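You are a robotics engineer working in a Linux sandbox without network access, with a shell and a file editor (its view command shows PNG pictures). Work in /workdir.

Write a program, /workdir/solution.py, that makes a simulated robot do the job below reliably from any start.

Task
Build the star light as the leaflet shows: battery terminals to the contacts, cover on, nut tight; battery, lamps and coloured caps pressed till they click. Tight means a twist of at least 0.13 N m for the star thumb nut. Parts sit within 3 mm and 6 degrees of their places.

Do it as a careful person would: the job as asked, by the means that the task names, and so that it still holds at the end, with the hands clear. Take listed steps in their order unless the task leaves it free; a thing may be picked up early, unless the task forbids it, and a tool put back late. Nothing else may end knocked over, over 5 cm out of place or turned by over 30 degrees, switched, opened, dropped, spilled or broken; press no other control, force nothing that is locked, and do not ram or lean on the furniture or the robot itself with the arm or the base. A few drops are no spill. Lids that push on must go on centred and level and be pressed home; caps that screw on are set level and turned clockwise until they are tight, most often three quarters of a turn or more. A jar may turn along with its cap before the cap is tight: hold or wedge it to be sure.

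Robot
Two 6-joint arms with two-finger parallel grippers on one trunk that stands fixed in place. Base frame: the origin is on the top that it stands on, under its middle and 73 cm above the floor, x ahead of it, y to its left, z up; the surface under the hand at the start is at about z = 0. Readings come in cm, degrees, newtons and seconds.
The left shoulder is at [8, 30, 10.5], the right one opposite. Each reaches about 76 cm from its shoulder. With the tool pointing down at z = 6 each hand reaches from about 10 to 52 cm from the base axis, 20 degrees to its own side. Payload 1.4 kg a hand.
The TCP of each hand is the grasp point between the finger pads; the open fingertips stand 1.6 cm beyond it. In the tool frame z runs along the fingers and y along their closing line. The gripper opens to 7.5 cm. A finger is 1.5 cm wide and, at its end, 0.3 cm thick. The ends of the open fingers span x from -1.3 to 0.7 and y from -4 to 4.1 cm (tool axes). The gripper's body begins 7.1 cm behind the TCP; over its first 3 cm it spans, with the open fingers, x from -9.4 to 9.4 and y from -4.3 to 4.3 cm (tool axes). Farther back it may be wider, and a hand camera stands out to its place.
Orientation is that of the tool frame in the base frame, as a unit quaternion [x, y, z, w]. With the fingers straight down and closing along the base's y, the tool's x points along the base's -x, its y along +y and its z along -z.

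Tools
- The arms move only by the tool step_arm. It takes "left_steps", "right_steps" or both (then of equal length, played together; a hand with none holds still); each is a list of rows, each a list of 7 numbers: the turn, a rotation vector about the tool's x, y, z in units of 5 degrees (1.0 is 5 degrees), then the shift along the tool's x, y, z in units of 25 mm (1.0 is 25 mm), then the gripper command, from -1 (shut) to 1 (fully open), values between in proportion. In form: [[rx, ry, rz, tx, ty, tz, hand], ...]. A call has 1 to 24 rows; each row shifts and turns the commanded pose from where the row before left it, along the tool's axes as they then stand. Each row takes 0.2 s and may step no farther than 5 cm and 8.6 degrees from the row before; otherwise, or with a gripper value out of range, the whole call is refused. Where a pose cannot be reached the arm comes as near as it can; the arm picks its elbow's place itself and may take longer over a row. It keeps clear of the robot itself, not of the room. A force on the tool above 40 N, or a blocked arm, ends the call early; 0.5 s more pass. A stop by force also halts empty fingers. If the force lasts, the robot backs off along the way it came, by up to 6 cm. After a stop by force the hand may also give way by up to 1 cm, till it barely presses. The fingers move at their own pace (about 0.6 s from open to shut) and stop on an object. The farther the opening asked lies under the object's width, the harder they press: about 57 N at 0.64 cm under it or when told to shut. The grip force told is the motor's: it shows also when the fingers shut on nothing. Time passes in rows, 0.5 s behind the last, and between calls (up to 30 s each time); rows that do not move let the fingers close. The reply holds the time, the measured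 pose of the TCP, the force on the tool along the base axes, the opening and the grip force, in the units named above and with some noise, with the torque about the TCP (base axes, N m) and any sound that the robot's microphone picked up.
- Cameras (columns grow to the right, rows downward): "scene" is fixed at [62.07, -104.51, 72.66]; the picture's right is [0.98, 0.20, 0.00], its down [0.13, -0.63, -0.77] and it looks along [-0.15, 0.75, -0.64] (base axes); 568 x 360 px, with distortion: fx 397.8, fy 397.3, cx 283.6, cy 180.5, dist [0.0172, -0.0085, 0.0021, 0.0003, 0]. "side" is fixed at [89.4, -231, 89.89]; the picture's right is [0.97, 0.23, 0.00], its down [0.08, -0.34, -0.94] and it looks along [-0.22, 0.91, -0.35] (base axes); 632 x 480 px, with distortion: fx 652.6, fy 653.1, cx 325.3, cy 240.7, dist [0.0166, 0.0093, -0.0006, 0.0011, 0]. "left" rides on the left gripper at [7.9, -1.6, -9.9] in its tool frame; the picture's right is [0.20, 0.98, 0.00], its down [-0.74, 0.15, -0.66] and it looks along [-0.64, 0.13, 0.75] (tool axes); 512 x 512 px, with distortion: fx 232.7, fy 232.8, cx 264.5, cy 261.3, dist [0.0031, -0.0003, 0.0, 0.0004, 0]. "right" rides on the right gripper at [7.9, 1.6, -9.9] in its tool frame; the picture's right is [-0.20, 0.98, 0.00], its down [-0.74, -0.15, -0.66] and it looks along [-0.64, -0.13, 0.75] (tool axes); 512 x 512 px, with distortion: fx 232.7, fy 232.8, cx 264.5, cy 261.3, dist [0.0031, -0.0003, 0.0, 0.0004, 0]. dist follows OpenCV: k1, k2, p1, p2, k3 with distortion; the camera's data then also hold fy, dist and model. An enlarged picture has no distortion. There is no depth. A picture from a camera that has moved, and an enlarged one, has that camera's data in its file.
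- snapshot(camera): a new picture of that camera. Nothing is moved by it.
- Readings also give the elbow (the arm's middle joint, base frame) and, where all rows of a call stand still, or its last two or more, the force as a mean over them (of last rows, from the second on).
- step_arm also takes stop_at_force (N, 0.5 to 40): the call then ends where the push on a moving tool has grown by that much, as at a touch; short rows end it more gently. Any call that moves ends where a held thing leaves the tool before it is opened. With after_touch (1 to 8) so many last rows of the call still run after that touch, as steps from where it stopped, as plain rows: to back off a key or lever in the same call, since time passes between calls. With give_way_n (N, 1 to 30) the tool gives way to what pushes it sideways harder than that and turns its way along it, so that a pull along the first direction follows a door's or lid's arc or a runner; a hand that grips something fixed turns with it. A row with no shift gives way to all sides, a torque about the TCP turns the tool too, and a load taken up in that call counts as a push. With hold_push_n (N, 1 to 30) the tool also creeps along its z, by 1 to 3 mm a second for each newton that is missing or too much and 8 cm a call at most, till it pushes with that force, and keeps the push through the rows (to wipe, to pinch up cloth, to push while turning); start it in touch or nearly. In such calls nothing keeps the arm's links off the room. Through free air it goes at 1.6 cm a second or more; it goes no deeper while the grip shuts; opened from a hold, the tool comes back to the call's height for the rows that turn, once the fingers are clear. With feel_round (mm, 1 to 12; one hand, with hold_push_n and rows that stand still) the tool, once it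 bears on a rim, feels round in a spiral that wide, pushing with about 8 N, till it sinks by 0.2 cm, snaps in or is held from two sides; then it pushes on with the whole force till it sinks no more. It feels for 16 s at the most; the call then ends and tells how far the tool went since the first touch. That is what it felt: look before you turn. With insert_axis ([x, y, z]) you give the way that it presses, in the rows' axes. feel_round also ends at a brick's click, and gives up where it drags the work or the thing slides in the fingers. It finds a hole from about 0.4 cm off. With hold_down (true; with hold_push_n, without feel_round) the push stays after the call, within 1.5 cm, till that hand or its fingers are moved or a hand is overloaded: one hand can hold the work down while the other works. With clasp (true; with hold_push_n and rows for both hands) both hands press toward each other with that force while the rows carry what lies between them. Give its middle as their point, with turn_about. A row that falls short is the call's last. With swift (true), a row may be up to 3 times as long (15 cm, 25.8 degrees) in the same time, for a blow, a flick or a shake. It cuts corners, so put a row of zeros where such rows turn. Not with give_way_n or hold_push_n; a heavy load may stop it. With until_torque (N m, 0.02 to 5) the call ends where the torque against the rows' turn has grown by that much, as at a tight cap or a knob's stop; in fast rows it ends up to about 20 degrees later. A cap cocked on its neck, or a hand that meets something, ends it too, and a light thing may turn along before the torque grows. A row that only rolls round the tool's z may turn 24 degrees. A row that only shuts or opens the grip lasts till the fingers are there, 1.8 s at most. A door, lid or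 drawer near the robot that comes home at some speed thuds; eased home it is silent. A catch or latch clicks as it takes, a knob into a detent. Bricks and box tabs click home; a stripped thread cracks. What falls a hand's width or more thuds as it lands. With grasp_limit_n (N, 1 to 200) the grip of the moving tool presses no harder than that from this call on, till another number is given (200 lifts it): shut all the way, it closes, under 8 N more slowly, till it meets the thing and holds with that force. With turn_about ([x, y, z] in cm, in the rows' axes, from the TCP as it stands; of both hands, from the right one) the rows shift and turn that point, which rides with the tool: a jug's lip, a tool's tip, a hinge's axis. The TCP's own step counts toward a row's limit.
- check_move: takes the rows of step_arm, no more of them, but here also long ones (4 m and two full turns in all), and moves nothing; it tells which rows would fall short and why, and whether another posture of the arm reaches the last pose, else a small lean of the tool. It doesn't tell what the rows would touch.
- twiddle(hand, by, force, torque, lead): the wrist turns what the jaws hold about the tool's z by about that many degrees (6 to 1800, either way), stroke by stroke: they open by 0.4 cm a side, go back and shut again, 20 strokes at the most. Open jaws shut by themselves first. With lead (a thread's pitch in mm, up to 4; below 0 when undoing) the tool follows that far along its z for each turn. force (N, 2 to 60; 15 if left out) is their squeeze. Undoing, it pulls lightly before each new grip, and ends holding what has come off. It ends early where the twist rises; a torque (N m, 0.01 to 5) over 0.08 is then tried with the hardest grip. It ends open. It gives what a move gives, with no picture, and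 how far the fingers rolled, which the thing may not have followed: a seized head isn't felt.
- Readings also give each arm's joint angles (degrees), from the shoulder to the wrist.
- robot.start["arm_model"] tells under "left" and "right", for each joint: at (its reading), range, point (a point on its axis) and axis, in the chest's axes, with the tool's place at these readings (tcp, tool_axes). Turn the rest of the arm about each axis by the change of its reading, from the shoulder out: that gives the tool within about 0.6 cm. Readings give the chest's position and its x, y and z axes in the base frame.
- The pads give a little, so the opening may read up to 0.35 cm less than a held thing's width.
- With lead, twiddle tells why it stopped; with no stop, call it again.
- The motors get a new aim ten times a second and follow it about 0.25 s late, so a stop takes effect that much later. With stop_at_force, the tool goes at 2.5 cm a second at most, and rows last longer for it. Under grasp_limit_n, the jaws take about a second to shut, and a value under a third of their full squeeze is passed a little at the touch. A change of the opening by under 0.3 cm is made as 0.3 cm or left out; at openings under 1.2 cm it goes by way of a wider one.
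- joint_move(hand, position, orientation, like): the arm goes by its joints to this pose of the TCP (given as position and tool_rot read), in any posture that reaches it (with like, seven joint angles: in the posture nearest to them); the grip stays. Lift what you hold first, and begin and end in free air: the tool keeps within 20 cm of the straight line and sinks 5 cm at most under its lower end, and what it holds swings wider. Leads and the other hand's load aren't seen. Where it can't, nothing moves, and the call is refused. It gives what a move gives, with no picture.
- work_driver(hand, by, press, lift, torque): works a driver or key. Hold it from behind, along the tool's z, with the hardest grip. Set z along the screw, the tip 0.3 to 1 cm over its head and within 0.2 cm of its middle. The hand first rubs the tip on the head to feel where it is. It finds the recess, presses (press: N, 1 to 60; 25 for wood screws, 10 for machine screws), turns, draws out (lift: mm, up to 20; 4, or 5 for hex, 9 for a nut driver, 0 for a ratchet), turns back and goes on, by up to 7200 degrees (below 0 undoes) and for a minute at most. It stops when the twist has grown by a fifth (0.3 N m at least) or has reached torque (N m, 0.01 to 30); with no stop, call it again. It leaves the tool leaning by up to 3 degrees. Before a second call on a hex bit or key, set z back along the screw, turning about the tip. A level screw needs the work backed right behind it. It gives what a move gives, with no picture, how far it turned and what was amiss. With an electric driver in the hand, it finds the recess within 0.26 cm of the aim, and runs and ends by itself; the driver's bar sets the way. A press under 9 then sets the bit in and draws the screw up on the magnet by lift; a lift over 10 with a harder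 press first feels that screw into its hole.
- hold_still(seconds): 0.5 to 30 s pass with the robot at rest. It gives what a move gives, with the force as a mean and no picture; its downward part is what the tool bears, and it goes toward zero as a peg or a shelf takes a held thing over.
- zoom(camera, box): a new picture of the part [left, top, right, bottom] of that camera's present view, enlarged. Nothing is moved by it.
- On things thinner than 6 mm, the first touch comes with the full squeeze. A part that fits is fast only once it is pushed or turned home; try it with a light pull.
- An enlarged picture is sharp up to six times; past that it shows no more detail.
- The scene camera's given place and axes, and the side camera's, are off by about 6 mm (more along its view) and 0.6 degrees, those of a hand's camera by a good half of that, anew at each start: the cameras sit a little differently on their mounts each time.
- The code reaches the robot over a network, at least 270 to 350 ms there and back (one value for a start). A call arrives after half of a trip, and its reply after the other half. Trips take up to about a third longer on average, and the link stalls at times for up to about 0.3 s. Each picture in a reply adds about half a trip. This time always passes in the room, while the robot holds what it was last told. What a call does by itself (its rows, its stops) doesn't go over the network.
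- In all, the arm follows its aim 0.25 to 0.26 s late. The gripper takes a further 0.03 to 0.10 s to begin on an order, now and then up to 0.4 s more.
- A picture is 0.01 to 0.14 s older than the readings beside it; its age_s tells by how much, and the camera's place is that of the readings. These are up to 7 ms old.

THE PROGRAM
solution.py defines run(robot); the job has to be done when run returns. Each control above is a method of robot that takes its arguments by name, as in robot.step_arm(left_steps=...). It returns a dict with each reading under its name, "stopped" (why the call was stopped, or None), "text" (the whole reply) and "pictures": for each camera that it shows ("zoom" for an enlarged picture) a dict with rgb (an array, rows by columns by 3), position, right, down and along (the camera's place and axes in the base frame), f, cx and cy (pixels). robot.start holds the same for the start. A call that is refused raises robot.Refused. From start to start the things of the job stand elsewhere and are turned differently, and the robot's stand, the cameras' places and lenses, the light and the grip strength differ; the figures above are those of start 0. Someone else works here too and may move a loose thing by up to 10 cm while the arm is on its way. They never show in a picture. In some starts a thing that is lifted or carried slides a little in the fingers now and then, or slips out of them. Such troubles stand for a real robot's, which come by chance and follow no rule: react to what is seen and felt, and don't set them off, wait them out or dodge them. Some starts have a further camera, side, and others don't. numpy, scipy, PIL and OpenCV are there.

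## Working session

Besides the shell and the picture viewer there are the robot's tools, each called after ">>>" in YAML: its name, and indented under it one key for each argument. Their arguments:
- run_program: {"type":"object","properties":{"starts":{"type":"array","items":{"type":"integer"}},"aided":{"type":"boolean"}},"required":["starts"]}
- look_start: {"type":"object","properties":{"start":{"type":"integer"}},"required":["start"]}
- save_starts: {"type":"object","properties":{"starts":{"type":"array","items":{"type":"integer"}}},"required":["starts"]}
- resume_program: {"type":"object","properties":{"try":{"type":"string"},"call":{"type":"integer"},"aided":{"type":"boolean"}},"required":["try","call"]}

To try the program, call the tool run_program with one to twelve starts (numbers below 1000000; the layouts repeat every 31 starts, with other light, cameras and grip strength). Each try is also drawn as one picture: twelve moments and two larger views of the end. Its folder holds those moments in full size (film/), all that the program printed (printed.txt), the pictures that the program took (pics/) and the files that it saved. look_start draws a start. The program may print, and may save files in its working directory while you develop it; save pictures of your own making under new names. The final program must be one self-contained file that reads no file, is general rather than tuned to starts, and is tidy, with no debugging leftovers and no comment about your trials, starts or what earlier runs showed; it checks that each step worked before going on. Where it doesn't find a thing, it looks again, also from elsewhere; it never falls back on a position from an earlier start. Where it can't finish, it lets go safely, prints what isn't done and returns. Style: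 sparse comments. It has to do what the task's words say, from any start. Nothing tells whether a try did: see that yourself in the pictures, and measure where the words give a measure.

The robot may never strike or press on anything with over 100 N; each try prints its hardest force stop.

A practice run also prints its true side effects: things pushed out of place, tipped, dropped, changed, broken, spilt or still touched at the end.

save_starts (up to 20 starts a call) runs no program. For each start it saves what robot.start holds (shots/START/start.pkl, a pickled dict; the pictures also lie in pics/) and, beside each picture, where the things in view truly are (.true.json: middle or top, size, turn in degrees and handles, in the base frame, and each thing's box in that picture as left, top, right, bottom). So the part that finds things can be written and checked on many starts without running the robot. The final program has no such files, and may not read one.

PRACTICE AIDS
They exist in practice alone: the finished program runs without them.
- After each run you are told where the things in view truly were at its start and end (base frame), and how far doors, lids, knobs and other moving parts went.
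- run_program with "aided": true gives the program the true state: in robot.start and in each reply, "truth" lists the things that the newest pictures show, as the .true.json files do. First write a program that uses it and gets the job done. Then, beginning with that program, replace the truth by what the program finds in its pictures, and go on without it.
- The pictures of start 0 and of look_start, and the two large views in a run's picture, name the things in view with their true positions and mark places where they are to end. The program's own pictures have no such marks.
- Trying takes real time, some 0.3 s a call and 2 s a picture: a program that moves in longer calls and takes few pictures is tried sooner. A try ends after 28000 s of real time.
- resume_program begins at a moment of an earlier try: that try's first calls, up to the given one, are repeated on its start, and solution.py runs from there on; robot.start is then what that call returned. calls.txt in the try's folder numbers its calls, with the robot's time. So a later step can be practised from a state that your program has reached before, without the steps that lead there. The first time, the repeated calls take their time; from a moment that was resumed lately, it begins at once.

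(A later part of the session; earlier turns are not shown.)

```bash
cd /workdir && cat src/b_models.py src/c_vision.py src/d_space.py
```

```text
# ------------------------------------------------------------------ models

# Colours as they look once the mat is balanced to MAT.
MAT, WOOD, GOLD, WHITE = (115, 125, 128), (215, 190, 135), (185, 155, 65), (220, 220, 205)
GREY, SLATE, BLACK, METAL = (135, 137, 137), (110, 108, 103), (50, 50, 50), (141, 143, 145)
COLLAR, CREAM, BRASS = (215, 219, 217), (218, 217, 185), (186, 154, 68)
TEAL, NAVY, BAND = (77, 172, 172), (45, 105, 148), (210, 180, 65)
CAP_COLOURS = {"red": (209, 67, 58), "green": (86, 169, 89), "yellow": (224, 197, 67),
               "blue": (69, 123, 193), "pink": (208, 129, 159)}

# The kit's frame lies under the star's middle, x towards the stud, y away from the label.
BOARD_TOP, FLOOR, WALL_TOP, SOCKET_TOP, STUD_TOP = 0.9, 2.5, 3.15, 3.71, 5.7
STUD_X, SOCKET_RING = 2.8, 8.84
# The leaflet's view from above: direction of each colour's socket.
SOCKETS = {"red": 90, "green": 18, "yellow": -54, "blue": -126, "pink": 162}


class Solid:
    """A convex piece of one colour; traced pieces give edges to fit on."""

    def __init__(self, points, colour, traced=True):
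        self.points, self.colour, self.traced = np.array(points, float), colour, traced
        hull = ConvexHull(self.points)
        self.planes = np.unique(hull.equations.round(6), axis=0)
        edges = np.array([(*np.delete(corners, k), i, j)
                          for i, corners in enumerate(hull.simplices) for k, j in enumerate(hull.neighbors[i])
                          if j > i and hull.equations[i, :3] @ hull.equations[j, :3] < 0.9999])
        self.ends, self.sides = edges[:, :2], hull.equations[edges[:, 2:]]
        self.middle = self.points.mean(0)
        self.radius = norm(self.points - self.middle).max()


class Body:
    def __init__(self, solids, T=np.eye(4)):
        self.solids, self.T = solids, T

    @property
    def p(self):
        return self.T[:3, 3]

    @cached_property
    def points(self):
        return np.vstack([s.points for s in self.solids])

    def at(self, T):
        return Body(self.solids, T)


def box(x0, x1, y0, y1, z0, z1):
    return grid((x0, x1), (y0, y1), (z0, z1)).T


def lathe(profile, at=(0, 0), sides=24):
    a = np.arange(sides) * 2 * np.pi / sides
    return np.vstack([np.c_[at[0] + r * np.cos(a), at[1] + r * np.sin(a), np.full(sides, z)] for r, z in profile])


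def polar(radius, angle):
    return radius * np.array([np.cos(angle * DEG), np.sin(angle * DEG)])


def star_solids():
    rim = [polar(7.93 if k % 2 else 15.85, 90 + 36 * k) for k in range(10)]
    solids = []
    for k, a in enumerate(rim):
        b = rim[k - 1]
        n = 0.145 * unit((b - a)[::-1] * (1, -1))
        solids.append(Solid([(*(e + s * n), z) for e in (a, b) for s in (1, -1) for z in (0.97, WALL_TOP)], GOLD))
        if k % 2 == 0:
            kite = (a, b, rim[k + 1], (0, 0))
            solids.append(Solid([(*e, z) for e in kite for z in (BOARD_TOP, FLOOR)], WHITE, False))
    for angle in SOCKETS.values():
        ring = [(1.55, FLOOR), (1.55, SOCKET_TOP - 0.17), (1.38, SOCKET_TOP)]
        solids.append(Solid(lathe(ring, polar(SOCKET_RING, angle)), GREY))
    for piece in ((-3.7, 1.82, 1.365, 1.61), (-3.7, 1.82, -1.61, -1.365), (1.58, 1.82, -1.61, 1.61)):
        solids.append(Solid(box(*piece, FLOOR, 2.87), BLACK))
    return solids + [
        Solid(box(-3.7, -3.4, -1.78, 1.78, FLOOR, 3.85), None, False),
        Solid(box(-1.4, 1.4, -7.32, -5.83, FLOOR, FLOOR + 0.15), BLACK),
        Solid(lathe([(0.245, FLOOR), (0.245, STUD_TOP - 0.2), (0.15, STUD_TOP)], (STUD_X, 0), 12), (165, 165, 165))]


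def board_solids():
    return [Solid(box(-33.5, 33.5, -14.7, 16.85, 0.8, BOARD_TOP), MAT),
            Solid(box(-33.75, 33.75, -14.9, 17.05, 0, 0.8), (170, 130, 80), False),
            Solid(box(-33.4, -10.64, 10.86, 13.5, BOARD_TOP, 2.1), WOOD),
            Solid(box(22.3, 32.3, -14.3, -12.7, 0.8, BOARD_TOP + 0.01), WHITE, False),
            Solid(box(-100, 61, -41, 39, -2, 0), WOOD, False)]


def lamp_solids():
    """Round parts have their axis along z, a lamp or cap with its dome upwards."""
    dome = [(0.675, 0.56), (0.675, 0.87), (0.625, 1.1), (0.475, 1.3), (0.275, 1.42), (0.07, 1.47)]
    return [Solid(lathe([(0.375, -1.5), (0.495, -1.4), (0.495, -0.5)]), METAL),
            Solid(lathe([(0.785, -0.5), (0.785, 0.49), (0.715, 0.56)]), (195, 197, 197)), Solid(lathe(dome), CREAM)]


def cap_solids(colour):
    return [Solid(lathe([(1.915, -2.24), (1.915, 1.07), (1.61, 1.75), (0.8, 2.28)]), colour),
            Solid(lathe([(1.62, -2.26), (1.62, -2.23)]), np.multiply(colour, 0.4))]


def nut_solids():
    return [Solid(lathe([(1.178, -0.7), (1.178, 0.7)]), BRASS),
            Solid(lathe([(0.277, -0.71), (0.277, 0.71)], sides=12), (55, 40, 15))]


def battery_solids():
    """The terminals point along -x."""
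    block = np.vstack([box(0.11 * x - 2.0, 2.39 - 0.11 * x, 0.11 * y - 1.3, 1.3 - 0.11 * y, 0.11 * z - 0.86,
                           0.86 - 0.11 * z) for x, y, z in 1 - np.eye(3)])
    band = np.minimum(block[block[:, 2] > 0] * 1.004, (-1.05, 2, 2))
    studs = [Solid(lathe([(r, -2.39), (r, -2)], (0, y), 12)[:, ::-1], METAL) for r, y in ((0.4, 0.64), (0.3, -0.645))]
    return [Solid(block, NAVY), Solid(band, BAND)] + studs


def cover_solids():
    return [Solid(box(-4, 4, -2, 2, -1.15, 1.15), TEAL),
            Solid(box(-3.72, 3.72, -1.71, 1.71, -1.16, -1.14), np.multiply(TEAL, 0.5)),
            Solid(lathe([(0.355, 1.14), (0.355, 1.16)], (STUD_X, 0), 12), (20, 45, 45))]


def finger_points(side, gap):
    """Corners of a finger's blade and of its root, in the tool's frame."""
    blade = [(0.45, 0, 1.6), (-0.55, 0, 1.6), (0.45, 0.3, 1.6), (-0.55, 0.3, 1.6), (0.55, 0.2, -3.4),
             (-5.0, 0.2, -3.4), (0.55, 1.9, -3.4), (-5.0, 1.9, -3.4)]
    root = blade[4:] + [(x, y, z) for x in (0.55, -9.5) for y in (0.4, 3.1) for z in (-5.1, -6.9)]
    return [(np.array(piece) + (0, gap / 2, 0)) * (1, side, 1) for piece in (blade, root)]


def fingertip_solids(gap):
    end, waist, root = (box(x, 0.47, *y, z, z) + (0, gap / 2, 0) for x, y, z in (
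        (-0.55, (0.07, 0.27), 1.58), (-2.4, (0.1, 0.76), -0.6), (-5, (0.2, 1.8), -3.4)))
    return [Solid(np.vstack([waist, piece]) * (1, side, 1), BLACK, piece is end)
            for piece in (end, root) for side in (1, -1)]


def hand_solids(gap):
    pieces = finger_points(1, gap) + finger_points(-1, gap) + [box(-9.5, 0.7, -4.5, 4.5, -14, -6.2)]
    return [Solid(piece, BLACK, False) for piece in pieces]


STAR, BOARD = Body(star_solids()), Body(board_solids())
KIT = Body(STAR.solids + BOARD.solids)
# ------------------------------------------------------------------ vision

OPPONENT = np.array([[0.2, 0.2, 0.2], [0.8, -0.8, 0], [0.5, 0.5, -1]], np.float32)
UNKNOWN = (140, 135, 125)


def camera_pose(picture):
    axes = np.c_[picture["right"], picture["down"], picture["along"]]
    return pose(Rotation.from_matrix(axes).as_matrix(), picture["position"])


class View:
    """An undistorted picture with its camera's pose and the hand that is in its way."""

    def __init__(self, picture, gain=1.0):
        self.T, self.f, self.hand = camera_pose(picture), float(picture["f"]), []
        self.centre = np.array([picture["cx"], picture["cy"]], float) - 0.5
        self.rgb = (picture["rgb"][..., :3] * gain).astype(np.float32)
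        if picture.get("dist") is not None:
            ideal = np.array([[self.f, 0, self.centre[0]], [0, self.f, self.centre[1]], [0, 0, 1]])
            real = ideal * [[1, 1, 1], [1, picture.get("fy", self.f) / self.f, 1], [1, 1, 1]]
            self.rgb = cv2.undistort(self.rgb, real, np.array(picture["dist"], float), None, ideal)
        self.size = np.array(self.rgb.shape[1::-1])

    @cached_property
    def features(self):
        return self.rgb @ OPPONENT.T

    def move(self, T):
        self.T, self.hand = T @ self.T, [body.at(T @ body.T) for body in self.hand]

    def crop(self, point, span, scale):
        """The part round a point, `span` cm wide, at no more than `scale` pixels a cm."""
        shrink, view = min(1.0, scale / abs(self.scale(point))), copy.copy(self)
        half = span * abs(self.scale(point)) / 2
        low, high = (np.clip(self.project(point) + s * half, 0, self.size).astype(int) for s in (-1, 1))
        if (high - low).min() < 12:
            return None
        vars(view).pop("features", None)
        view.rgb = cv2.resize(self.rgb[low[1]:high[1], low[0]:high[0]], None, fx=shrink, fy=shrink,
                              interpolation=cv2.INTER_AREA)
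        view.f, view.centre = self.f * shrink, (self.centre - low + 0.5) * shrink - 0.5
        view.size = np.array(view.rgb.shape[1::-1])
        return view

    def onto(self, pixels, height):
        """Where the rays through some pixels meet a level plane."""
        rays = self.rays(np.atleast_2d(pixels))
        return self.T[:3, 3] + rays * ((height - self.T[2, 3]) / np.minimum(rays[:, 2], -1e-3))[:, None]

    def project(self, points):
        local = apply(inv(self.T), points)
        return local[..., :2] / np.maximum(local[..., 2:], 1e-3) * self.f + self.centre

    def rays(self, pixels):
        return np.c_[(pixels - self.centre) / self.f, np.ones(len(pixels))] @ self.T[:3, :3].T

    def inside(self, pixels, border=3):
        return ((pixels > border) & (pixels < self.size - 1 - border)).all(-1)

    def colours(self, pixels):
        return self.rgb[tuple(np.rint(pixels[:, ::-1]).astype(int).T)]

    def scale(self, point):
        return self.f / apply(inv(self.T), point)[2]

    def steepness(self, point):
        return unit(self.T[:3, 3] - point)[2]


def tone(rgb):
    """Colour coordinates in which shading counts for little: hue and saturation as a vector, and brightness."""
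    rgb = np.asarray(rgb, np.float32) + 4
    total = rgb.sum(-1, keepdims=True)
    return np.concatenate([rgb[..., ::2] / total - 1 / 3, 0.06 * np.log(total)], -1)


def misfit(tones, colour, palest=0.45, deepest=1.6):
    """How far some tones lie from a colour that gloss may pale and shade may deepen."""
    own = tone(colour)
    hue = own[..., :2]
    depth = np.clip((tones[..., :2] * hue).sum(-1) / ((hue * hue).sum(-1) + 1e-6), palest, deepest)
    return np.hypot(norm(tones[..., :2] - depth[..., None] * hue), tones[..., 2] - own[..., 2])


def cast(bodies, origin, rays):
    """For each ray the first solid met (100 * body + solid, or -1), its colour and the depth."""
    depth, owner = np.full(len(rays), np.inf), np.full(len(rays), -1)
    colour = np.tile(np.array(UNKNOWN, float), (len(rays), 1))
    square = (rays * rays).sum(1)
    for b, body in enumerate(bodies):
        o, d = apply(inv(body.T), origin), rays @ body.T[:3, :3]
        for k, solid in enumerate(body.solids):
            m = solid.middle - o
            near = np.nonzero(m @ m - (d @ m) ** 2 / square < solid.radius ** 2)[0]
            if not len(near):
                continue
            slope = d[near] @ solid.planes[:, :3].T
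            t = -(solid.planes[:, :3] @ o + solid.planes[:, 3]) / np.where(np.abs(slope) < 1e-9, 1e-9, slope)
            enter, leave = np.where(slope < 0, t, -np.inf).max(1), np.where(slope >= 0, t, np.inf).min(1)
            hit = (enter < leave) & (enter > 0) & (enter < depth[near])
            at = near[hit]
            depth[at], owner[at] = enter[hit], 100 * b + k
            colour[at] = np.nan if solid.colour is None else solid.colour
    return owner, colour, depth


def outline(body, view, others, step):
    """Visible silhouette points of a body: places, picture normals, expected contrast, origin."""
    eye, ahead = apply(inv(body.T), view.T[:3, 3]), view.T[:3, 2] @ body.T[:3, :3]
    rows = [np.zeros((0, 9))]
    for k, solid in enumerate(body.solids):
        facing = solid.sides @ np.r_[eye, 1]
        ends = solid.ends[(facing[:, 0] * facing[:, 1] < 0) & ((solid.points - eye) @ ahead > 1)[solid.ends].any(1)]
        if not solid.traced or not len(ends):
            continue
        a, b = apply(body.T, solid.points)[ends.T]
        near, far = ((e - view.T[:3, 3]) @ view.T[:3, 2] for e in (a, b))
        length = np.minimum(norm(b - a) * view.f / np.maximum((near + far) / 2, 10), 2500)
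        total = np.r_[0, np.cumsum(length)]
        along = np.arange(step / 2, total[-1], step)
        e = np.searchsorted(total, along) - 1
        t = ((along - total[e]) / length[e])[:, None]
        places = a[e] + t * (b - a)[e]
        out = np.cross(places - view.T[:3, 3], (b - a)[e])
        out *= np.sign((out * (places - apply(body.T, solid.middle))).sum(1))[:, None]
        rows.append(np.c_[places, unit((out @ view.T[:3, :3])[:, :2]), np.full(len(e), k), ends[e], t])
    rows = np.vstack(rows)
    rows = rows[view.inside(view.project(rows[:, :3]))]
    pixels, normals, n = view.project(rows[:, :3]), rows[:, 3:5], len(rows)
    rays = view.rays(np.vstack([pixels - 1.2 * normals, pixels + 1.2 * normals]))
    owner, colour, depth = cast([body] + others + view.hand, view.T[:3, 3], rays)
    contrast = (colour[n:] - colour[:n]) @ OPPONENT.T
    seen = (owner[:n] == rows[:, 5]) & (np.nan_to_num(norm(contrast)) > 10)
    seen &= (owner[n:] < 100) | (depth[n:] > depth[:n] - 1)
    return rows[seen, :3], normals[seen], contrast[seen], rows[seen, 5:]


def strips(view, pixels, normals, reach):
    """The picture across some edge points, in three strips side by side."""
    across, along = pixels[:, None] + np.arange(-reach, reach + 1)[:, None] * normals[:, None], normals[:, None, ::-1]
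    return [cv2.remap(view.features, np.float32(across + along * (aside, -aside)), None, cv2.INTER_LINEAR,
                      borderMode=cv2.BORDER_REPLICATE) for aside in (-1.2, 0, 1.2)]


def edge_response(view, pixels, normals, contrast, reach, blur, shaded=False):
    """How well the picture shows the expected contrast at each offset; in shade either side may be the brighter."""
    slope = gaussian_filter1d(sum(strips(view, pixels, normals, reach + 3)), blur, axis=1, order=1)[:, 3:-3] * blur
    expected = np.array([contrast] + [contrast * (0, 1, 1) + step * X for step in (30, -30) if shaded])[:, :, None]
    agreed = np.maximum((slope * unit(expected)).sum(-1), 0)
    return (agreed ** 3 / (norm(slope) + 1) ** 2 / np.clip(norm(expected), 20, 60)).max(0)


def nearest_edges(response, reach):
    offsets, rows = np.arange(-reach, reach + 1), np.arange(len(response))
    peak = np.zeros(response.shape, bool)
    peak[:, 1:-1] = (response[:, 1:-1] >= response[:, :-2]) & (response[:, 1:-1] > response[:, 2:])
    merit = peak * np.minimum(response, 0.9) * np.exp(-1.1 * (offsets / reach) ** 2)
    j = np.clip(merit.argmax(1), 1, 2 * reach - 1)
    a, b, c = response[rows, j - 1], response[rows, j], response[rows, j + 1]
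    found = offsets[j] + np.clip(0.5 * (a - c) / np.minimum(a - 2 * b + c, -1e-6), -0.5, 0.5)
    return found, np.where(peak[rows, j] & (b > 0.12), np.minimum(b / 0.45, 1), 0)


def edge_jacobian(view, places, normals, frame):
    local = apply(inv(view.T), places)
    pull = np.c_[normals, -(normals * local[:, :2]).sum(1) / local[:, 2]] * view.f / local[:, 2:]
    pull = pull @ view.T[:3, :3].T @ frame[:3, :3]
    return np.c_[pull, np.cross(apply(inv(frame), places), pull) * DEG]


class Fit:
    """Moves a body until its outline lies on the pictures' edges.

    sigma is the prior spread of the move in `frame`; slack that of each camera's own error.
    Reaches of 10 px and more are searched at random, shorter ones solved by least squares.
    """

    def __init__(self, body, views, others, sigma, frame=None, reaches=(24, 12, 6, 4, 3), slack=0.0, step=5,
                 shaded=False):
        frame = pose(p=body.p) if frame is None else frame
        self.T, self.support, self.count, self.information = body.T, 0.0, 0, np.zeros((6, 6))
        spread = np.r_[sigma, np.repeat([max(slack * abs(v.scale(body.p)), 1e-3) for v in views], 2)]
        x, rng = np.zeros(len(spread)), np.random.default_rng(0)
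        for reach in reaches:
            rows, responses = [], []
            for k, view in enumerate(views):
                places, normals, contrast, _ = outline(body.at(self.T), view, others, step)
                if not len(places):
                    continue
                own = slice(6 + 2 * k, 8 + 2 * k)
                J = np.zeros((len(places), len(x)))
                J[:, :6], J[:, own] = edge_jacobian(view, places, normals, frame @ shift(*x[:3])), normals
                rows.append(J)
                responses.append(edge_response(view, view.project(places) + x[own], normals, contrast, reach,
                                               1 + reach / 24, shaded))
            if sum(map(len, rows)) < 8:
                self.support = 0.0
                return
            J, response = np.vstack(rows), np.vstack(responses)
            if reach >= 10:
                x = x + self.search(J, response, reach, x, spread, rng)
            else:
                x = x + self.solve(J, response, reach, x, spread)
            self.T = frame @ twist(x) @ inv(frame) @ body.T
        self.move = x[:6]

    @staticmethod
    def search(J, response, reach, x, spread, rng):
        cover = np.linalg.inv(np.diag(spread ** -2.0) + J.T @ J / len(J) * (2.5 / reach) ** 2)
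        mean, rows = np.zeros(len(x)), np.arange(len(J))
        for blur in np.array([1 / 6, 1 / 9, 1 / 14, 1 / 20]) * reach:
            merit = gaussian_filter1d(np.minimum(response, 0.6), max(blur, 0.8), axis=1) * max(blur, 1)
            merit[:, [0, -1]] = merit.mean()
            trials = mean + rng.standard_normal((700, len(x))) @ np.linalg.cholesky(cover).T
            score = merit[rows, np.clip(np.rint(trials @ J.T).astype(int) + reach, 0, 2 * reach)].mean(1)
            best = trials[np.argsort(0.004 * (((x + trials) / spread) ** 2).sum(1) - score)[:30]]
            mean, cover = best[:8].mean(0), np.cov(best.T) + 0.05 * cover
        return mean

    def solve(self, J, response, reach, x, spread):
        found, strength = nearest_edges(response, reach)
        move, noise = np.zeros(len(x)), 1.5 * max(1.0, len(J) / 150) ** 0.5
        for _ in range(5):
            weight = strength / (1 + ((found - J @ move) / max(1.2, reach / 3)) ** 2) ** 2
            H = J.T @ (J * weight[:, None]) / noise ** 2
            move = np.linalg.solve(H + np.diag(spread ** -2.0), J.T @ (weight * found) / noise ** 2 - x / spread ** 2)
        self.support, self.count, self.information = weight.mean(), len(J), H[:6, :6]
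        return move


def crispness(body, view, others):
    """The share of a body's outline along which an edge runs, however faint."""
    view = view.crop(body.p, 8, 24)
    if view is None or len((edge := outline(body, view, others, 2))[0]) < 8:
        return 0.0
    left, middle, right = (strip * (1.5, 1, 1) for strip in strips(view, view.project(edge[0]), edge[1], 6))
    across = norm(gaussian_filter1d(left + middle + right, 1, axis=1, order=1)) / 3
    along = norm(gaussian_filter1d(left - right, 1, axis=1)) / 2.4
    ridge = across[:, 5:8] - (across[:, 3:6] + across[:, 7:10]) / 2 - 1.5 * along[:, 5:8]
    return np.clip(ridge.max(1) * 110 / max(np.median(middle[..., 0]), 30), 0, 1).mean()


def likeness(body, view, others):
    """The share of a body that is in sight, and how well the colours on and round it bear it out."""
    corners = view.project(apply(body.T, body.points))
    low, high = corners.min(0), corners.max(0)
    pixels = low + grid(*[np.linspace(-0.2, 1.2, 30)] * 2).T * (high - low)
    rays, eye = view.rays(pixels), view.T[:3, 3]
    own, colour, depth = cast([body], eye, rays)
    _, behind, other_depth = cast(others + view.hand, eye, rays)
    shown = view.inside(pixels, 1) & ~np.isnan(behind[:, 0])
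    on, off = shown & (own >= 0) & (depth < other_depth), shown & (own < 0)
    if on.sum() < 15:
        return 0.0, 0.0
    seen = np.zeros((len(pixels), 3))
    seen[shown] = tone(view.colours(pixels[shown]))
    as_ground = misfit(seen, np.nan_to_num(behind), 0.8, 1.25)
    as_body, as_main = misfit(seen, colour), misfit(seen, np.median(colour[on], axis=0), 0.7)
    agree = np.where(as_body < as_ground, np.exp(-(as_body / 0.08) ** 2), 0)[on].sum()
    spill = ((as_main < 0.6 * as_ground) & (as_main < 0.05))[off].sum()
    expected, found = ((c - c.mean(0)) @ OPPONENT.T * (1, 1, 1.5) for c in (colour[on], view.colours(pixels[on])))
    pattern = ((expected * found).mean() + 3) / ((expected ** 2).mean() + 3)
    return on.sum() / (own >= 0).sum(), agree / (on.sum() + spill) * np.clip(0.3 + 1.4 * pattern, 0.3, 1)


def mat_colours(view):
    pixels = grid(*(range(8, n - 8, 8) for n in view.size)).T
    colour = cast([KIT] + view.hand, view.T[:3, 3], view.rays(pixels))[1]
    on_mat = (colour == MAT).all(1)
    return view.colours(pixels[on_mat])


def find_kit(view):
    """The kit's pose in the base frame and the fit's support, from one picture of the whole table."""
    xs, ys, around = np.arange(-50.0, 130), np.arange(-90.0, 90), np.arange(-42.0, 43)
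    pixels = view.project(np.c_[grid(xs, ys).T, np.full(len(xs) * len(ys), 2.0)]).astype(np.float32)
    pixels = pixels.reshape(len(xs), len(ys), 2)
    weights = np.float32([2, 0.5, 0.5])
    top = cv2.remap(cv2.GaussianBlur(view.features * weights, (0, 0), 1), pixels[..., 0], pixels[..., 1],
                    cv2.INTER_LINEAR, borderMode=cv2.BORDER_REPLICATE)
    plan = np.c_[grid(around, around).T, np.full(len(around) ** 2, -1000.0)]
    drawing = np.nan_to_num(cast([KIT], 1002 * Z, plan)[1], nan=60).astype(np.float32) @ OPPONENT.T * weights
    mask = ((np.abs(plan[:, 0]) < 37) & (np.abs(plan[:, 1]) < 19)).astype(np.float32)
    shape, middle, guesses = (len(around),) * 2, len(around) // 2, []
    for yaw in range(0, 360, 4):
        turn = cv2.getRotationMatrix2D((middle, middle), yaw, 1)
        match = cv2.matchTemplate(top, cv2.warpAffine(drawing.reshape(shape + (3,)), turn, shape),
                                  cv2.TM_CCOEFF_NORMED, mask=cv2.warpAffine(mask.reshape(shape), turn, shape))
        match = np.where(np.abs(match) < 1, match, 0)
        i, j = np.unravel_index(match.argmax(), match.shape)
        guesses.append((match[i, j], pose(rot(Z, yaw), (xs[i + middle], ys[j + middle], 0))))
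    guesses.sort(key=lambda guess: -guess[0])
    fits = [Fit(KIT.at(T), [view], [], [2, 2, 0.3, 0.3, 0.3, 4], reaches=(12, 6, 4, 3), step=3)
            for _, T in guesses[:10]]
    return max(((fit.T, fit.support * min(fit.count / 300, 1)) for fit in fits), key=lambda found: found[1])
# -------------------------------------------------------------- free space

CELL, CORNER, CELLS = 0.2, np.array([-70.0, -70.0]), np.array([700, 600])
# Room kept free behind the board for the leaflet and the things that stand beside it.
KEEP_OUT = Body([Solid(np.vstack([box(-5, 45, 19.5, 50, 0, 0.1), box(-5, 45, 29.5, 50, 32, 32.1)]), None, False),
                 Solid(box(-34, -17, 25, 50, 0, 14.5), None, False),
                 Solid(box(-17, -4, 25.5, 50, 0, 9.5), None, False)])
# The robot's mast and the arms' feet, in the base frame.
STAND = Body([Solid(lathe([(4.7, 0), (4.7, 3.6)]), SLATE, False),
              Solid(np.vstack([lathe([(3.3, 0), (3.3, 9)]), lathe([(2.5, 45)], (-10, 0))]), BLACK, False)]
             + [Solid(piece + (6, y, 0), BLACK, False) for y in (30, -30)
                for piece in (box(-4, 4, -10.2, 10.2, 0, 1), lathe([(5, 0), (5, 16)]))])


def stamp(heights, body):
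    back = inv(body.T)
    for solid in body.solids:
        corners = (apply(body.T, solid.points)[:, :2] - CORNER) / CELL
        low, high = (np.clip(c, 0, CELLS).astype(int) for c in (corners.min(0), corners.max(0) + 2))
        xs, ys = ((np.arange(low[k], high[k]) * CELL + CORNER[k]).astype(np.float32) for k in (0, 1))
        top, bottom = (np.full((len(xs), len(ys)), v, np.float32) for v in (np.inf, -np.inf))
        for a, b, c, d in (solid.planes @ back).astype(np.float32):
            level = -(a * xs[:, None] + b * ys + d) / (c if abs(c) > 1e-4 else 1e-4)
            top, bottom = (top, np.maximum(bottom, level)) if c < -1e-4 else (np.minimum(top, level), bottom)
        patch = heights[low[0]:high[0], low[1]:high[1]]
        patch[:] = np.where(top >= bottom, np.maximum(patch, top), patch)
    return heights


def lookup(heights, points):
    cells = np.rint((np.nan_to_num(points[..., :2]) - CORNER) / CELL).astype(int)
    return heights[np.clip(cells[..., 0], 0, CELLS[0] - 1), np.clip(cells[..., 1], 0, CELLS[1] - 1)]


def skin(points, spacing):
    """Points spread over the convex hull of some corners, the corners among them."""
    corners = np.asarray(points, float)
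    cloud = [corners]
    for a, b, c in corners[ConvexHull(corners).simplices]:
        n = int(max(norm(b - a), norm(c - a), norm(c - b)) / spacing * 2) + 1
        u, v = grid(range(n + 1), range(n + 1)) / n
        cloud.append((a + u[:, None] * (b - a) + v[:, None] * (c - a))[u + v <= 1.001])
    cloud = np.vstack(cloud)
    first = np.unique(np.rint(cloud / spacing), axis=0, return_index=True)[1]
    return np.vstack([corners, cloud[first[first >= len(corners)]]])


BLADE, ROOT = (skin(piece, spacing) for piece, spacing in zip(finger_points(1, 0), (0.45, 1.4)))
HOUSING = np.vstack([skin(piece, 1.8) for piece in (
    box(-9.5, 0.7, -4.4, 4.4, -9, -6.9), lathe([(3.4, -18), (3.4, -9)], (-4.4, 0), 8),
    apply(pose(rot(Z, 11.5) @ rot(Y, -41), (7.9, 1.6, -9.9)), box(-1.1, 1.1, -1.1, 1.1, -2.1, 0.1)),
    [*box(7, 8, 1, 2, -11, -10), *box(-2, -1, 0.5, 1.5, -16, -14)])])


def on_fingers(T, points, gap):
    """Some points of each finger, for tool poses and openings."""
    half = (np.asarray(gap) / 2)[..., None, None] * T[..., None, :3, 1]
    return np.concatenate([apply(T, points) + half, apply(T, points * (1, -1, 1)) - half], -2)


class Space:
    """A height map of all that stands on the table; the hand has to stay above it."""

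    def __init__(self, ground, bodies):
        self.heights, self.layers = ground.copy(), {}
        for body in bodies:
            stamp(self.heights, body)

    def room(self, points, margin):
        """The least height of each set of points over what lies within the margin of them."""
        size = 2 * int(round(margin / CELL)) + 1
        if size not in self.layers:
            shape = cv2.MORPH_ELLIPSE if size < 20 else cv2.MORPH_RECT
            self.layers[size] = cv2.dilate(self.heights, cv2.getStructuringElement(shape, (size, size)))
        return (points[..., 2] - lookup(self.layers[size], points)).min(-1, initial=np.inf)

    def hand_rooms(self, T, width, opening, margin):
        """The room under the gripper's body and under its fingers, as they close from `opening` over a width."""
        body = np.minimum(self.room(apply(T, HOUSING), margin + 0.8),
                          self.room(on_fingers(T, ROOT, width + opening / 2), margin + 0.6 + opening / 4))
        gaps = {0, opening}
        return body - 0.2, np.min([self.room(on_fingers(T, BLADE, width + gap), margin) for gap in gaps], 0)

    def link_room(self, joints):
        share = np.linspace(0, 1, 6)[:, None]
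        forearm = joints[..., :1, :] * (1 - share) + joints[..., 1:2, :] * share
        return self.room(np.concatenate([forearm, joints[..., 2:, :]], -2), 4.4) - 4.5
```

```bash
cd /workdir && cat src/e_arm.py; cat dev/exp.py; cat dev/wrap_drop.py; cat L
```

```text
# --------------------------------------------------------------------- arm

FULL_OPEN, GIVE = 7.5, 0.027
PADS, TIPS = 1.1 * Z, 1.6 * Z
CORNERS = np.vstack([grid((-9.5, -4.4, 0.7), (-4.4, 0, 4.4), (-7,)).T, (8.5, 1.6, -10.5)])
FINGER = np.vstack([skin(piece, spacing) for piece, spacing in zip(finger_points(1, 0), (1.2, 2.5))])


class Trouble(Exception):
    """A step did not go as planned."""


class Arm:
    """One arm. Its poses and joint angles are the true ones, in the kit's frame, as far as calibrated."""

    def __init__(self, robot, side):
        self.robot, self.side, self.reply = robot, side, robot.start
        self.base = np.array([6, 30 if side == "left" else -30, 10.5])
        self.told_mount = inv(self.told) @ camera_pose(robot.start["pictures"][side])
        self.kit, self.mount, self.flex = np.eye(4), self.told_mount, np.zeros((2, 6))
        self.opening, self.heard, self.gain, self.at_rest = self.width, "", np.ones(3), False

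    def reading(self, name):
        return np.array(self.reply[f"{self.side}_{name}"], float)

    @property
    def told(self):
        return pose(Rotation.from_quat(self.reading("tool_rot")).as_matrix(), self.reading("position"))

    @property
    def width(self):
        return float(self.reading("grip_width"))

    @property
    def q(self):
        return bent(inverse(self.base, self.told, stretch=True), self.flex)

    @property
    def T(self):
        return self.tool(self.q)

    def motor_joints(self, q):
        guess = 2 * q - bent(q, self.flex)
        return guess + q - bent(guess, self.flex)

    def tool(self, q):
        return inv(self.kit) @ forward(self.base, q)[0]

    def links(self, q):
        return apply(inv(self.kit), forward(self.base, q)[1])

    def joints(self, T, stretch=False):
        return inverse(self.base, self.kit @ T, stretch)

    def leeway(self, q):
        """Degrees to the nearest joint's end; nearness to the robot's mast or the arm's own foot counts alike."""
        T, links = forward(self.base, q)
        hand = np.maximum(np.abs(apply(T, CORNERS) - self.base) - (0, 0, 8), 0)
        room = np.minimum(norm(links[..., 1:, :2]).min(-1) - 9.7, norm(hand).min(-1) - 7.7)
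        return np.minimum(leeway(2 * q - bent(q, self.flex)), 4 * np.nan_to_num(room))

    def admits(self, q, gap):
        """The robot keeps the fingers, by the motors' readings, off a box round its foot and a disc round its mast."""
        fingers = on_fingers(forward(self.base, self.motor_joints(q))[0], FINGER, gap)
        foot = np.abs(fingers - self.base * (1, 1, 0)) - (3.6, 10, 6.1)
        disc = np.stack([norm(fingers[..., :2]) - 4.5, np.abs(fingers[..., 2] - 2.8) - 0.8], -1)
        return np.min([norm(np.maximum(beyond, 0)).min(-1) for beyond in (foot, disc)], 0) > 1.15

    def line(self, A, B):
        return self.joints(blend(A, B, np.linspace(0, 1, int(norm(B[:3, 3] - A[:3, 3]) / 0.5) + 3)), True)

    def way_up(self, T):
        """Upwards, as nearly as the fingers can slide off a part; close by the mast, away from it as well."""
        off = (apply(T, TIPS) - inv(self.kit)[:3, 3]) * (1, 1, 0)
        up = Z + 0.7 * unit(off) * (norm(off) < 8)
        return unit(up - up @ T[:3, 1] * T[:3, 1])

    def raised(self, T, height, up=Z):
        """Postures from a pose upwards, the tool leaning outwards as far as the joints need it."""
        across = rot(Z, self.joints(T, True)[0] - heading(self.kit[:3, 0])) @ Y
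        heights = np.linspace(0, height, int(height / 0.5) + 2)
        q = self.joints(pose(rot(across, -np.arange(50.0)) @ T[:3, :3], T[:3, 3] + heights[:, None, None] * up), True)
        slack = np.minimum(self.leeway(q), min(self.leeway(q[0, 0]), 0.5) - 0.05)
        return q[np.arange(len(q)), slack.round(2).argmax(1)]

    def call(self, control, **arguments):
        try:
            reply = getattr(self.robot, control)(**arguments)
        except self.robot.Refused as refusal:
            raise Trouble(f"{control} was refused: {refusal}") from refusal
        self.heard += str(reply.get("heard", ""))
        return reply

    def send(self, steps, **options):
        """Plays steps (shift and turn in the tool's axes); returns why they were stopped, if they were."""
        grip = float(np.clip(2 * self.opening / FULL_OPEN - 1, -1, 1))
        rows = [[*map(float, np.r_[step[3:] / 5, step[:3] / 2.5]), grip] for step in np.asarray(steps, float)]
        for first in range(0, len(rows), 24):
            self.reply = self.call("step_arm", **{f"{self.side}_steps": rows[first:first + 24]}, **options)
            self.at_rest = False
            if stopped := self.reply.get("stopped"):
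                return stopped
        return None

    def rest(self):
        """Waits for the wrist, which creeps on after a move, and reads the pose anew."""
        if not self.at_rest:
            self.reply, self.at_rest = self.call("hold_still", seconds=0.5), True

    def follow(self, path, speed=4.4, **options):
        """Follows a path of joint angles from where the arm is, easing in and out; speed in cm a row."""
        path = self.motor_joints(np.vstack([self.q, path]))
        poses = forward(self.base, path)[0]
        steps = untwist(inv(poses[:-1]) @ poses[1:])
        time = np.r_[0, np.cumsum(np.maximum(norm(steps[:, :3]) / speed, norm(steps[:, 3:]) / 7.8) + 1e-6)]
        n = int(np.ceil(time[-1] + min(time[-1], 1.7)))
        pace = np.minimum(np.minimum(np.arange(1, n + 1), np.arange(n, 0, -1)) / 2.5, 1)
        marks = np.r_[0, np.cumsum(pace)] / pace.sum() * time[-1]
        poses = forward(self.base, np.array([np.interp(marks, time, a) for a in path.T]).T)[0]
        return self.send(untwist(inv(poses[:-1]) @ poses[1:]), **options)

    def go(self, T, speed=2.0, **options):
        return self.follow(self.line(self.T, T)[1:], speed, **options)

    def aim(self, T, point, **options):
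        """Takes a point of the tool to where it is at the pose T; a turn within the wrist's play is left out."""
        now = self.T
        if norm(untwist(inv(now) @ T)[3:]) < 1.3:
            T = pose(now[:3, :3], apply(T, point) - now[:3, :3] @ point)
        return self.go(T, **options)

    def dip(self, T, point, depth, **options):
        """Takes a point of the tool down through its place at the pose T and `depth` beyond.

        The wrist, whose joints have the most play, stays at rest, and the way down is made by the shoulder alone.
        """
        goal, joint = apply(T, point), np.eye(6)

        def swung(height):
            q = self.q + np.outer(np.linspace(-3, 3, 121), joint[1])
            return q[np.abs(apply(self.tool(q), point)[:, 2] - height).argmin()]

        self.rest()
        for _ in range(6):
            miss = (apply(self.tool(swung(goal[2])), point) - goal) * (1, 1, 0)
            log('  dip', miss, self.miss(T, point)[2].round(2))  #DBG
            if norm(miss) < 0.045:
                break
            per_degree = apply(self.tool(self.q + joint[:3]), point) - apply(self.T, point)
            if stopped := self.follow(self.q - np.linalg.solve(per_degree.T, miss) @ joint[:3], 0.12, **options):
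                return stopped
        return self.follow(swung(goal[2] - depth), 0.3, **options)

    def miss(self, T, point):
        return apply(self.T, point) - apply(T, point)

    def set_opening(self, opening, **options):
        self.opening = opening
        return self.send(np.zeros((1, 6)), **options)

    def push(self, force, rows=6, slide=(0, 0, 0), **options):
        """Presses straight down, however the tool is tilted."""
        step, down = np.r_[slide @ self.T[:3, :3] / rows, 0, 0, 0], [float(c) for c in -self.T[2, :3]]
        return self.send([step] * rows, hold_push_n=force, insert_axis=down, **options)

    def height_over(self, T, point):
        """How far a point of the tool stands above its place at the pose T, allowing for the arm's give."""
        return self.miss(T, point)[2] + GIVE * max(self.reading("ft_force")[2], 0)

    def view(self, picture):
        """Pictures are placed by the tool's reading, so that seeing and moving share their errors."""
        view = View(picture, self.gain)
        view.T, view.hand = self.T @ self.mount, [Body(hand_solids(self.width), self.T)]
        return view

    def snapshot(self):
        self.rest()
        return self.view(self.call("snapshot", camera=self.side)["pictures"][self.side])

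    def zoom(self, point, span):
        """An enlarged picture of about `span` cm round a point."""
        self.rest()
        whole = self.robot.start["pictures"][self.side]
        local = apply(inv(self.T @ self.mount), point)
        size, depth = np.array(whole["rgb"].shape[1::-1]), max(local[2], 1.0)
        half = np.clip(whole["f"] * span / depth / 2, size.min() / 12, size.min() / 2)
        middle = np.clip(local[:2] / depth * whole["f"] + (whole["cx"], whole["cy"]), half, size - half)
        corners = [int(c) for c in np.r_[middle - half, middle - half] + np.array([0, 0, 2, 2]) * int(half)]
        return self.view(self.call("zoom", camera=self.side, box=corners)["pictures"]["zoom"])


class Calibration:
    """Finds the joints' offsets and sag, the camera's mount and the kit's pose from pictures of kit and fingers."""

    SAG = np.array([0, 0.01, 0.011, 0.036, 0.04, 0])
    SPREAD = np.r_[1.5, 1, 1.5, 2.5, 2.5, 2, SAG / 2 + 1e-4, [0.5] * 3, [0.4] * 3, 3, 3, 0.5, 0.6, 0.6, 3]
    NOISE = np.array([0.06] * 3 + [0.13] * 3)

    def __init__(self, arm, kit):
        self.arm, self.sights, self.tips, self.mat, self.x = arm, [], [], [], np.zeros(24)
        self.first = arm.kit = pose(rot(Z, heading(kit[:3, 0])), (*kit[:2, 3], 0))

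    def add(self, view, others=()):
        """Learns from a picture if it shows enough of the kit, and corrects that picture's pose."""
        if len(self.sights) < 3:
            sigma, reaches = [1, 1, 1, 3, 3, 3], (60, 40, 24, 12, 6, 4, 3)
        else:
            sigma, reaches = [0.25] * 3 + [0.5] * 3, (12, 6, 4, 3)
        fit = Fit(KIT, [view], list(others), sigma, view.T, reaches)
        if fit.support < 0.45 or fit.count < 120:
            return False
        cover = np.linalg.inv(fit.information + 1e-3 * np.eye(6)) + np.diag(self.NOISE ** 2)
        told = inverse(self.arm.base, self.arm.told, stretch=True)
        self.sights.append((told, inv(fit.T) @ view.T, np.linalg.cholesky(np.linalg.inv(cover))))
        view.move(inv(fit.T))
        self.add_fingers(view)
        self.x = least_squares(self.errors, self.x, loss="soft_l1", f_scale=2).x
        self.arm.flex, self.arm.mount, self.arm.kit = self.unpack(self.x)
        if len(self.sights) <= 6:
            self.mat.extend(mat_colours(view) / self.arm.gain)
            self.arm.gain = MAT / np.median(self.mat, axis=0) if len(self.mat) > 50 else self.arm.gain
        return True

    def add_fingers(self, view):
        fingers, bare = Body(fingertip_solids(self.arm.width), view.hand[0].T), copy.copy(view)
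        bare.hand = []
        fit = Fit(fingers, [bare], [KIT], [0.4] * 3 + [1e-3] * 3, view.T, (12, 6, 4, 3), step=2)
        log('fingers', round(fit.support, 2), fit.count, apply(inv(view.T) @ fit.T, TIPS))  #DBG
        if fit.support > 0.4:
            self.tips.append(unit(apply(inv(view.T) @ fit.T, TIPS)))

    def unpack(self, x):
        x = x * self.SPREAD
        return (x[:6], self.SAG + x[6:12]), self.arm.told_mount @ twist(x[12:18]), self.first @ twist(x[18:])

    def errors(self, x):
        flex, mount, kit = self.unpack(x)
        told, seen, weights = (np.array(column) for column in zip(*self.sights))
        errors = untwist(inv(forward(self.arm.base, bent(told, flex))[0] @ mount) @ kit @ seen)
        tips = (unit(apply(inv(mount), TIPS)) - np.median(self.tips, axis=0)) / (0.002, 0.005, 1) if self.tips else []
        return np.r_[np.einsum("ni,nij->nj", errors, weights).ravel(), tips, x]
from lib2 import *
from core import *
import lib2
def show(b,tag,T,pt=np.array([0,0,1.])):
    a=b.arm;log(tag,'miss',a.miss(T,pt),'rot',untwist(inv(T)@a.T)[3:],'F',a.reading('ft_force'),'w',a.width)
def text(b): log('   TEXT',b.arm.reply['text'].replace('\n',' | ')[:900]);log('   KEYS',list(b.arm.reply))
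def snap(b,tag,p,span=10):
    import cv2,util
    v=b.arm.zoom(np.array(p,float),span);cv2.imwrite(f'd{lib2.REC.n-1:04d}_{tag}.jpg',util.u8(v));return v
def side(b,tag,p,cam='scene',half=30):
    import cv2
    v=View(b.robot.start['pictures'][cam]|{'rgb':np.zeros((360,568,3),np.uint8)});x,y=v.project(apply(b.arm.kit,np.array(p,float)))
    r=b.robot.zoom(camera=cam,box=[int(x-half*1.5),int(y-half),int(x+half*1.5),int(y+half)]);cv2.imwrite(f'd{lib2.REC.n-1:04d}_{tag}.jpg',r['pictures']['zoom']['rgb'][:,:,::-1])
def fetch(b,part,goals):
    for _ in range(4):
        if b.pick(part,goals): return
        b.set_down(goals)
def begin(robot,cls):
    robot=Rec(robot);b=robot.bench=cls(robot)
    b.park_other_arm();b.calibrate();b.survey(lambda: not b.missing());checkpoint(b,'surveyed');return b
def tx(b): 
    r=b.arm.reply;log('   R',{k.replace('right_',''):v for k,v in r.items() if not k.startswith('left') and k not in('truth','text','pictures','chest position','chest axes','right_elbow','right_tool_rot','clock','right_ft_force','right_position')})
def truth(b,*names):
    r=b.robot.snapshot(camera='right');t=r.get('truth')
    if isinstance(t,dict): t=sum((v for v in t.values() if isinstance(v,list)),[])
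    log('   TRUTH',[(x['name'][-9:],x['centre'],x['yaw'],x['tilt']) for x in t if any(n in x['name'] for n in names) and abs(x['centre'][0]-42.5)<13 and abs(x['centre'][1]+18)<13])
def far(b,*names):
    r=b.robot.snapshot(camera='right');t=r.get('truth')
    if isinstance(t,dict): t=sum((v for v in t.values() if isinstance(v,list)),[])
    log('   TRUTH',[(x['name'][:6],x['centre'],x['yaw'],x['tilt']) for x in t or [] if any(n in x['name'] for n in names)])
def near(b,name,p):
    """true thing of that name nearest the kit point p, in the true kit frame"""
    r=b.robot.snapshot(camera='right');t=r.get('truth')
    if isinstance(t,dict): t=sum((v for v in t.values() if isinstance(v,list)),[])
    K=inv(pose(rot(Z,-45),(42.54,-18.26,0)));c=[x for x in t or [] if name in x['name']]
    if not c: return None
    x=min(c,key=lambda x:norm(apply(K,np.array(x['centre']))-p))
    return apply(K,np.array(x['centre'])),x['yaw']+45,x['tilt'],{k:v for k,v in x.items() if k not in('name','centre','yaw','tilt','box','size')}
import sys; sys.path.insert(0,'/workdir/dev')
from exp import *
import core
PLAN={'battery':2,'cover':3,'nut':2,'lamp':3,'cap':3}
def run(robot):
    rng=np.random.default_rng(int(abs(robot.start['right_position'][0]*1000+robot.start['right_ft_force'][0]*1e5+robot.start['left_ft_force'][1]*1e4)))
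    left=dict(PLAN);travel=Bench.travel;call=Arm.call;state={'on':False}
    def my_travel(self,T):
        key=self.held and self.held.kind.name.split()[-1]
        state['on']=bool(key and left[key]>0 and rng.random()<0.7 and norm(T[:3,3]-self.arm.T[:3,3])>6);state['key']=key
        try: travel(self,T)
        finally: state['on']=False
    def my_call(self,control,**kw):
        if state['on'] and control=='step_arm' and len(kw.get('right_steps',[]))>5:
            state['on']=False;left[state['key']]-=1
            rows=kw['right_steps'];j=int(rng.integers(1,len(rows)-1));g=min(2*(self.width+0.5)/7.5-1,1)
            rows=rows[:j]+[r[:6]+[g] for r in rows[j:j+3]];rows=rows[:22]+[[0]*6+[g]]+[[0]*6+[-1]]
            r=dict(call(self,control,right_steps=rows));r['stopped']='TEST DROP '+state['key'];log('DROP',state['key'],j,len(kw['right_steps']));return r
        return call(self,control,**kw)
    Bench.travel,Arm.call=my_travel,my_call
    import builtins;P=builtins.print;msgs=[]
    core.print=lambda *a:msgs.append(' '.join(map(str,a)))
    core.run(Rec(robot))
    P(' | '.join(m.replace('Setback: ','').replace('stopped on the way: ','').replace('TEST DROP ','D:').replace('the ','')[:400 if 'Trace' in m else 60] for m in msgs))
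#!/bin/bash
# L run_start [from-pattern]
f=/workdir/runs/$1/log.txt
sed -n "/${2:-CHECKPOINT surveyed}/,\$p" $f | sed 's/np.float64//g; s/  */ /g' | cut -c1-${3:-220}
```

```bash
cd /workdir && ls runs/057_start708 | tr '\n' ' ' ; echo; grep -v "lower\|CHECKP\|fingers\| dip " runs/057_start708/log.txt | cut -c1-200 | awk '$1>=95 && $1<=200' | head -120
```

```text
calls.pkl calls.txt cp105.pkl cp115.pkl cp122.pkl cp132.pkl cp141.pkl cp154.pkl cp194.pkl cp204.pkl cp210.pkl cp228.pkl cp241.pkl cp248.pkl cp269.pkl cp279.pkl cp296.pkl cp308.pkl cp326.pkl cp336.pkl cp352.pkl cp368.pkl cp389.pkl cp400.pkl cp417.pkl cp431.pkl cp457.pkl cp46.pkl cp468.pkl cp483.pkl cp498.pkl cp517.pkl cp529.pkl cp544.pkl cp555.pkl cp566.pkl cp575.pkl cp58.pkl cp585.pkl cp592.pkl cp602.pkl cp611.pkl cp627.pkl cp640.pkl cp657.pkl cp668.pkl cp683.pkl cp693.pkl cp710.pkl cp720.pkl cp735.pkl cp746.pkl cp75.pkl cp763.pkl cp776.pkl cp794.pkl cp806.pkl cp824.pkl cp834.pkl cp850.pkl cp859.pkl cp863.pkl cp87.pkl cp871.pkl cp875.pkl cp889.pkl cp905.pkl cp916.pkl d0028_found.jpg d0028_found.pkl d0029_found.jpg d0029_found.pkl d0030_found.jpg d0030_found.pkl d0031_found.jpg d0031_found.pkl d0032_found.jpg d0032_found.pkl d0033_found.jpg d0033_found.pkl d0034_found.jpg d0034_found.pkl d0035_found.jpg d0035_found.pkl d0039_found.jpg d0039_found.pkl d0040_found.jpg d0040_found.pkl d0041_found.jpg d0041_found.pkl d0042_found.jpg d0042_found.pkl d0046_found.jpg d0046_found.pkl d0050_confirm.jpg d0050_confirm.pkl d0051_confirm.jpg d0051_confirm.pkl d0062_hand.jpg d0062_hand.pkl d0064_sight.jpg d0064_sight.pkl d0081_confirm.jpg d0081_confirm.pkl d0091_hand.jpg d0091_hand.pkl d0093_sight.jpg d0093_sight.pkl d0105_sight.jpg d0105_sight.pkl d0105_sits.jpg d0105_sits.pkl d0109_confirm.jpg d0109_confirm.pkl d0122_found.jpg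 d0122_found.pkl d0126_confirm.jpg d0126_confirm.pkl d0139_confirm.jpg d0139_confirm.pkl d0140_confirm.jpg d0140_confirm.pkl d0141_found.jpg d0141_found.pkl d0145_confirm.jpg d0145_confirm.pkl d0158_hand.jpg d0158_hand.pkl d0160_sight.jpg d0160_sight.pkl d0183_sight.jpg d0183_sight.pkl d0194_sight.jpg d0194_sight.pkl d0194_sits.jpg d0194_sits.pkl d0198_confirm.jpg d0198_confirm.pkl d0210_found.jpg d0210_found.pkl d0214_confirm.jpg d0214_confirm.pkl d0232_confirm.jpg d0232_confirm.pkl d0248_found.jpg d0248_found.pkl d0252_confirm.jpg d0252_confirm.pkl d0268_confirm.jpg d0268_confirm.pkl d0269_found.jpg d0269_found.pkl d0273_confirm.jpg d0273_confirm.pkl d0283_hand.jpg d0283_hand.pkl d0285_sight.jpg d0285_sight.pkl d0300_sight.jpg d0300_sight.pkl d0300_sits.jpg d0300_sits.pkl d0312_confirm.jpg d0312_confirm.pkl d0330_confirm.jpg d0330_confirm.pkl d0341_hand.jpg d0341_hand.pkl d0343_sight.jpg d0343_sight.pkl d0356_sight.jpg d0356_sight.pkl d0356_sits.jpg d0356_sits.pkl d0372_confirm.jpg d0372_confirm.pkl d0373_confirm.jpg d0373_confirm.pkl d0394_confirm.jpg d0394_confirm.pkl d0404_hand.jpg d0404_hand.pkl d0406_sight.jpg d0406_sight.pkl d0421_sight.jpg d0421_sight.pkl d0421_sits.jpg d0421_sits.pkl d0435_confirm.jpg d0435_confirm.pkl d0440_confirm.jpg d0440_confirm.pkl d0462_confirm.jpg d0462_confirm.pkl d0473_hand.jpg d0473_hand.pkl d0475_sight.jpg d0475_sight.pkl d0487_sight.jpg d0487_sight.pkl d0487_sits.jpg d0487_sits.pkl d0502_confirm.jpg d0502_confirm.pkl d0521_confirm.jpg d0521_confirm.pkl d0522_confirm.jpg d0522_confirm.pkl d0533_hand.jpg d0533_hand.pkl d0535_sight.jpg d0535_sight.pkl d0548_sight.jpg d0548_sight.pkl d0548_sits.jpg d0548_sits.pkl d0559_confirm.jpg d0559_confirm.pkl d0575_found.jpg d0575_found.pkl d0579_confirm.jpg d0579_confirm.pkl d0592_found.jpg d0592_found.pkl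 d0596_confirm.jpg d0596_confirm.pkl d0611_found.jpg d0611_found.pkl d0616_confirm.jpg d0616_confirm.pkl d0631_confirm.jpg d0631_confirm.pkl d0644_hand.jpg d0644_hand.pkl d0646_sight.jpg d0646_sight.pkl d0661_sight.jpg d0661_sight.pkl d0661_sits.jpg d0661_sits.pkl d0672_confirm.jpg d0672_confirm.pkl d0687_confirm.jpg d0687_confirm.pkl d0697_hand.jpg d0697_hand.pkl d0699_sight.jpg d0699_sight.pkl d0714_sight.jpg d0714_sight.pkl d0714_sits.jpg d0714_sits.pkl d0724_confirm.jpg d0724_confirm.pkl d0740_confirm.jpg d0740_confirm.pkl d0751_hand.jpg d0751_hand.pkl d0753_sight.jpg d0753_sight.pkl d0767_sight.jpg d0767_sight.pkl d0767_sits.jpg d0767_sits.pkl d0780_confirm.jpg d0780_confirm.pkl d0799_confirm.jpg d0799_confirm.pkl d0800_confirm.jpg d0800_confirm.pkl d0810_hand.jpg d0810_hand.pkl d0812_sight.jpg d0812_sight.pkl d0828_sight.jpg d0828_sight.pkl d0828_sits.jpg d0828_sits.pkl d0838_confirm.jpg d0838_confirm.pkl d0850_found.jpg d0850_found.pkl d0854_confirm.jpg d0854_confirm.pkl d0863_found.jpg d0863_found.pkl d0866_confirm.jpg d0866_confirm.pkl d0875_found.jpg d0875_found.pkl d0879_confirm.jpg d0879_confirm.pkl d0893_hand.jpg d0893_hand.pkl d0895_sight.jpg d0895_sight.pkl d0909_sight.jpg d0909_sight.pkl d0909_sits.jpg d0909_sits.pkl film film.png log.txt pics printed.txt solution.py 
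```

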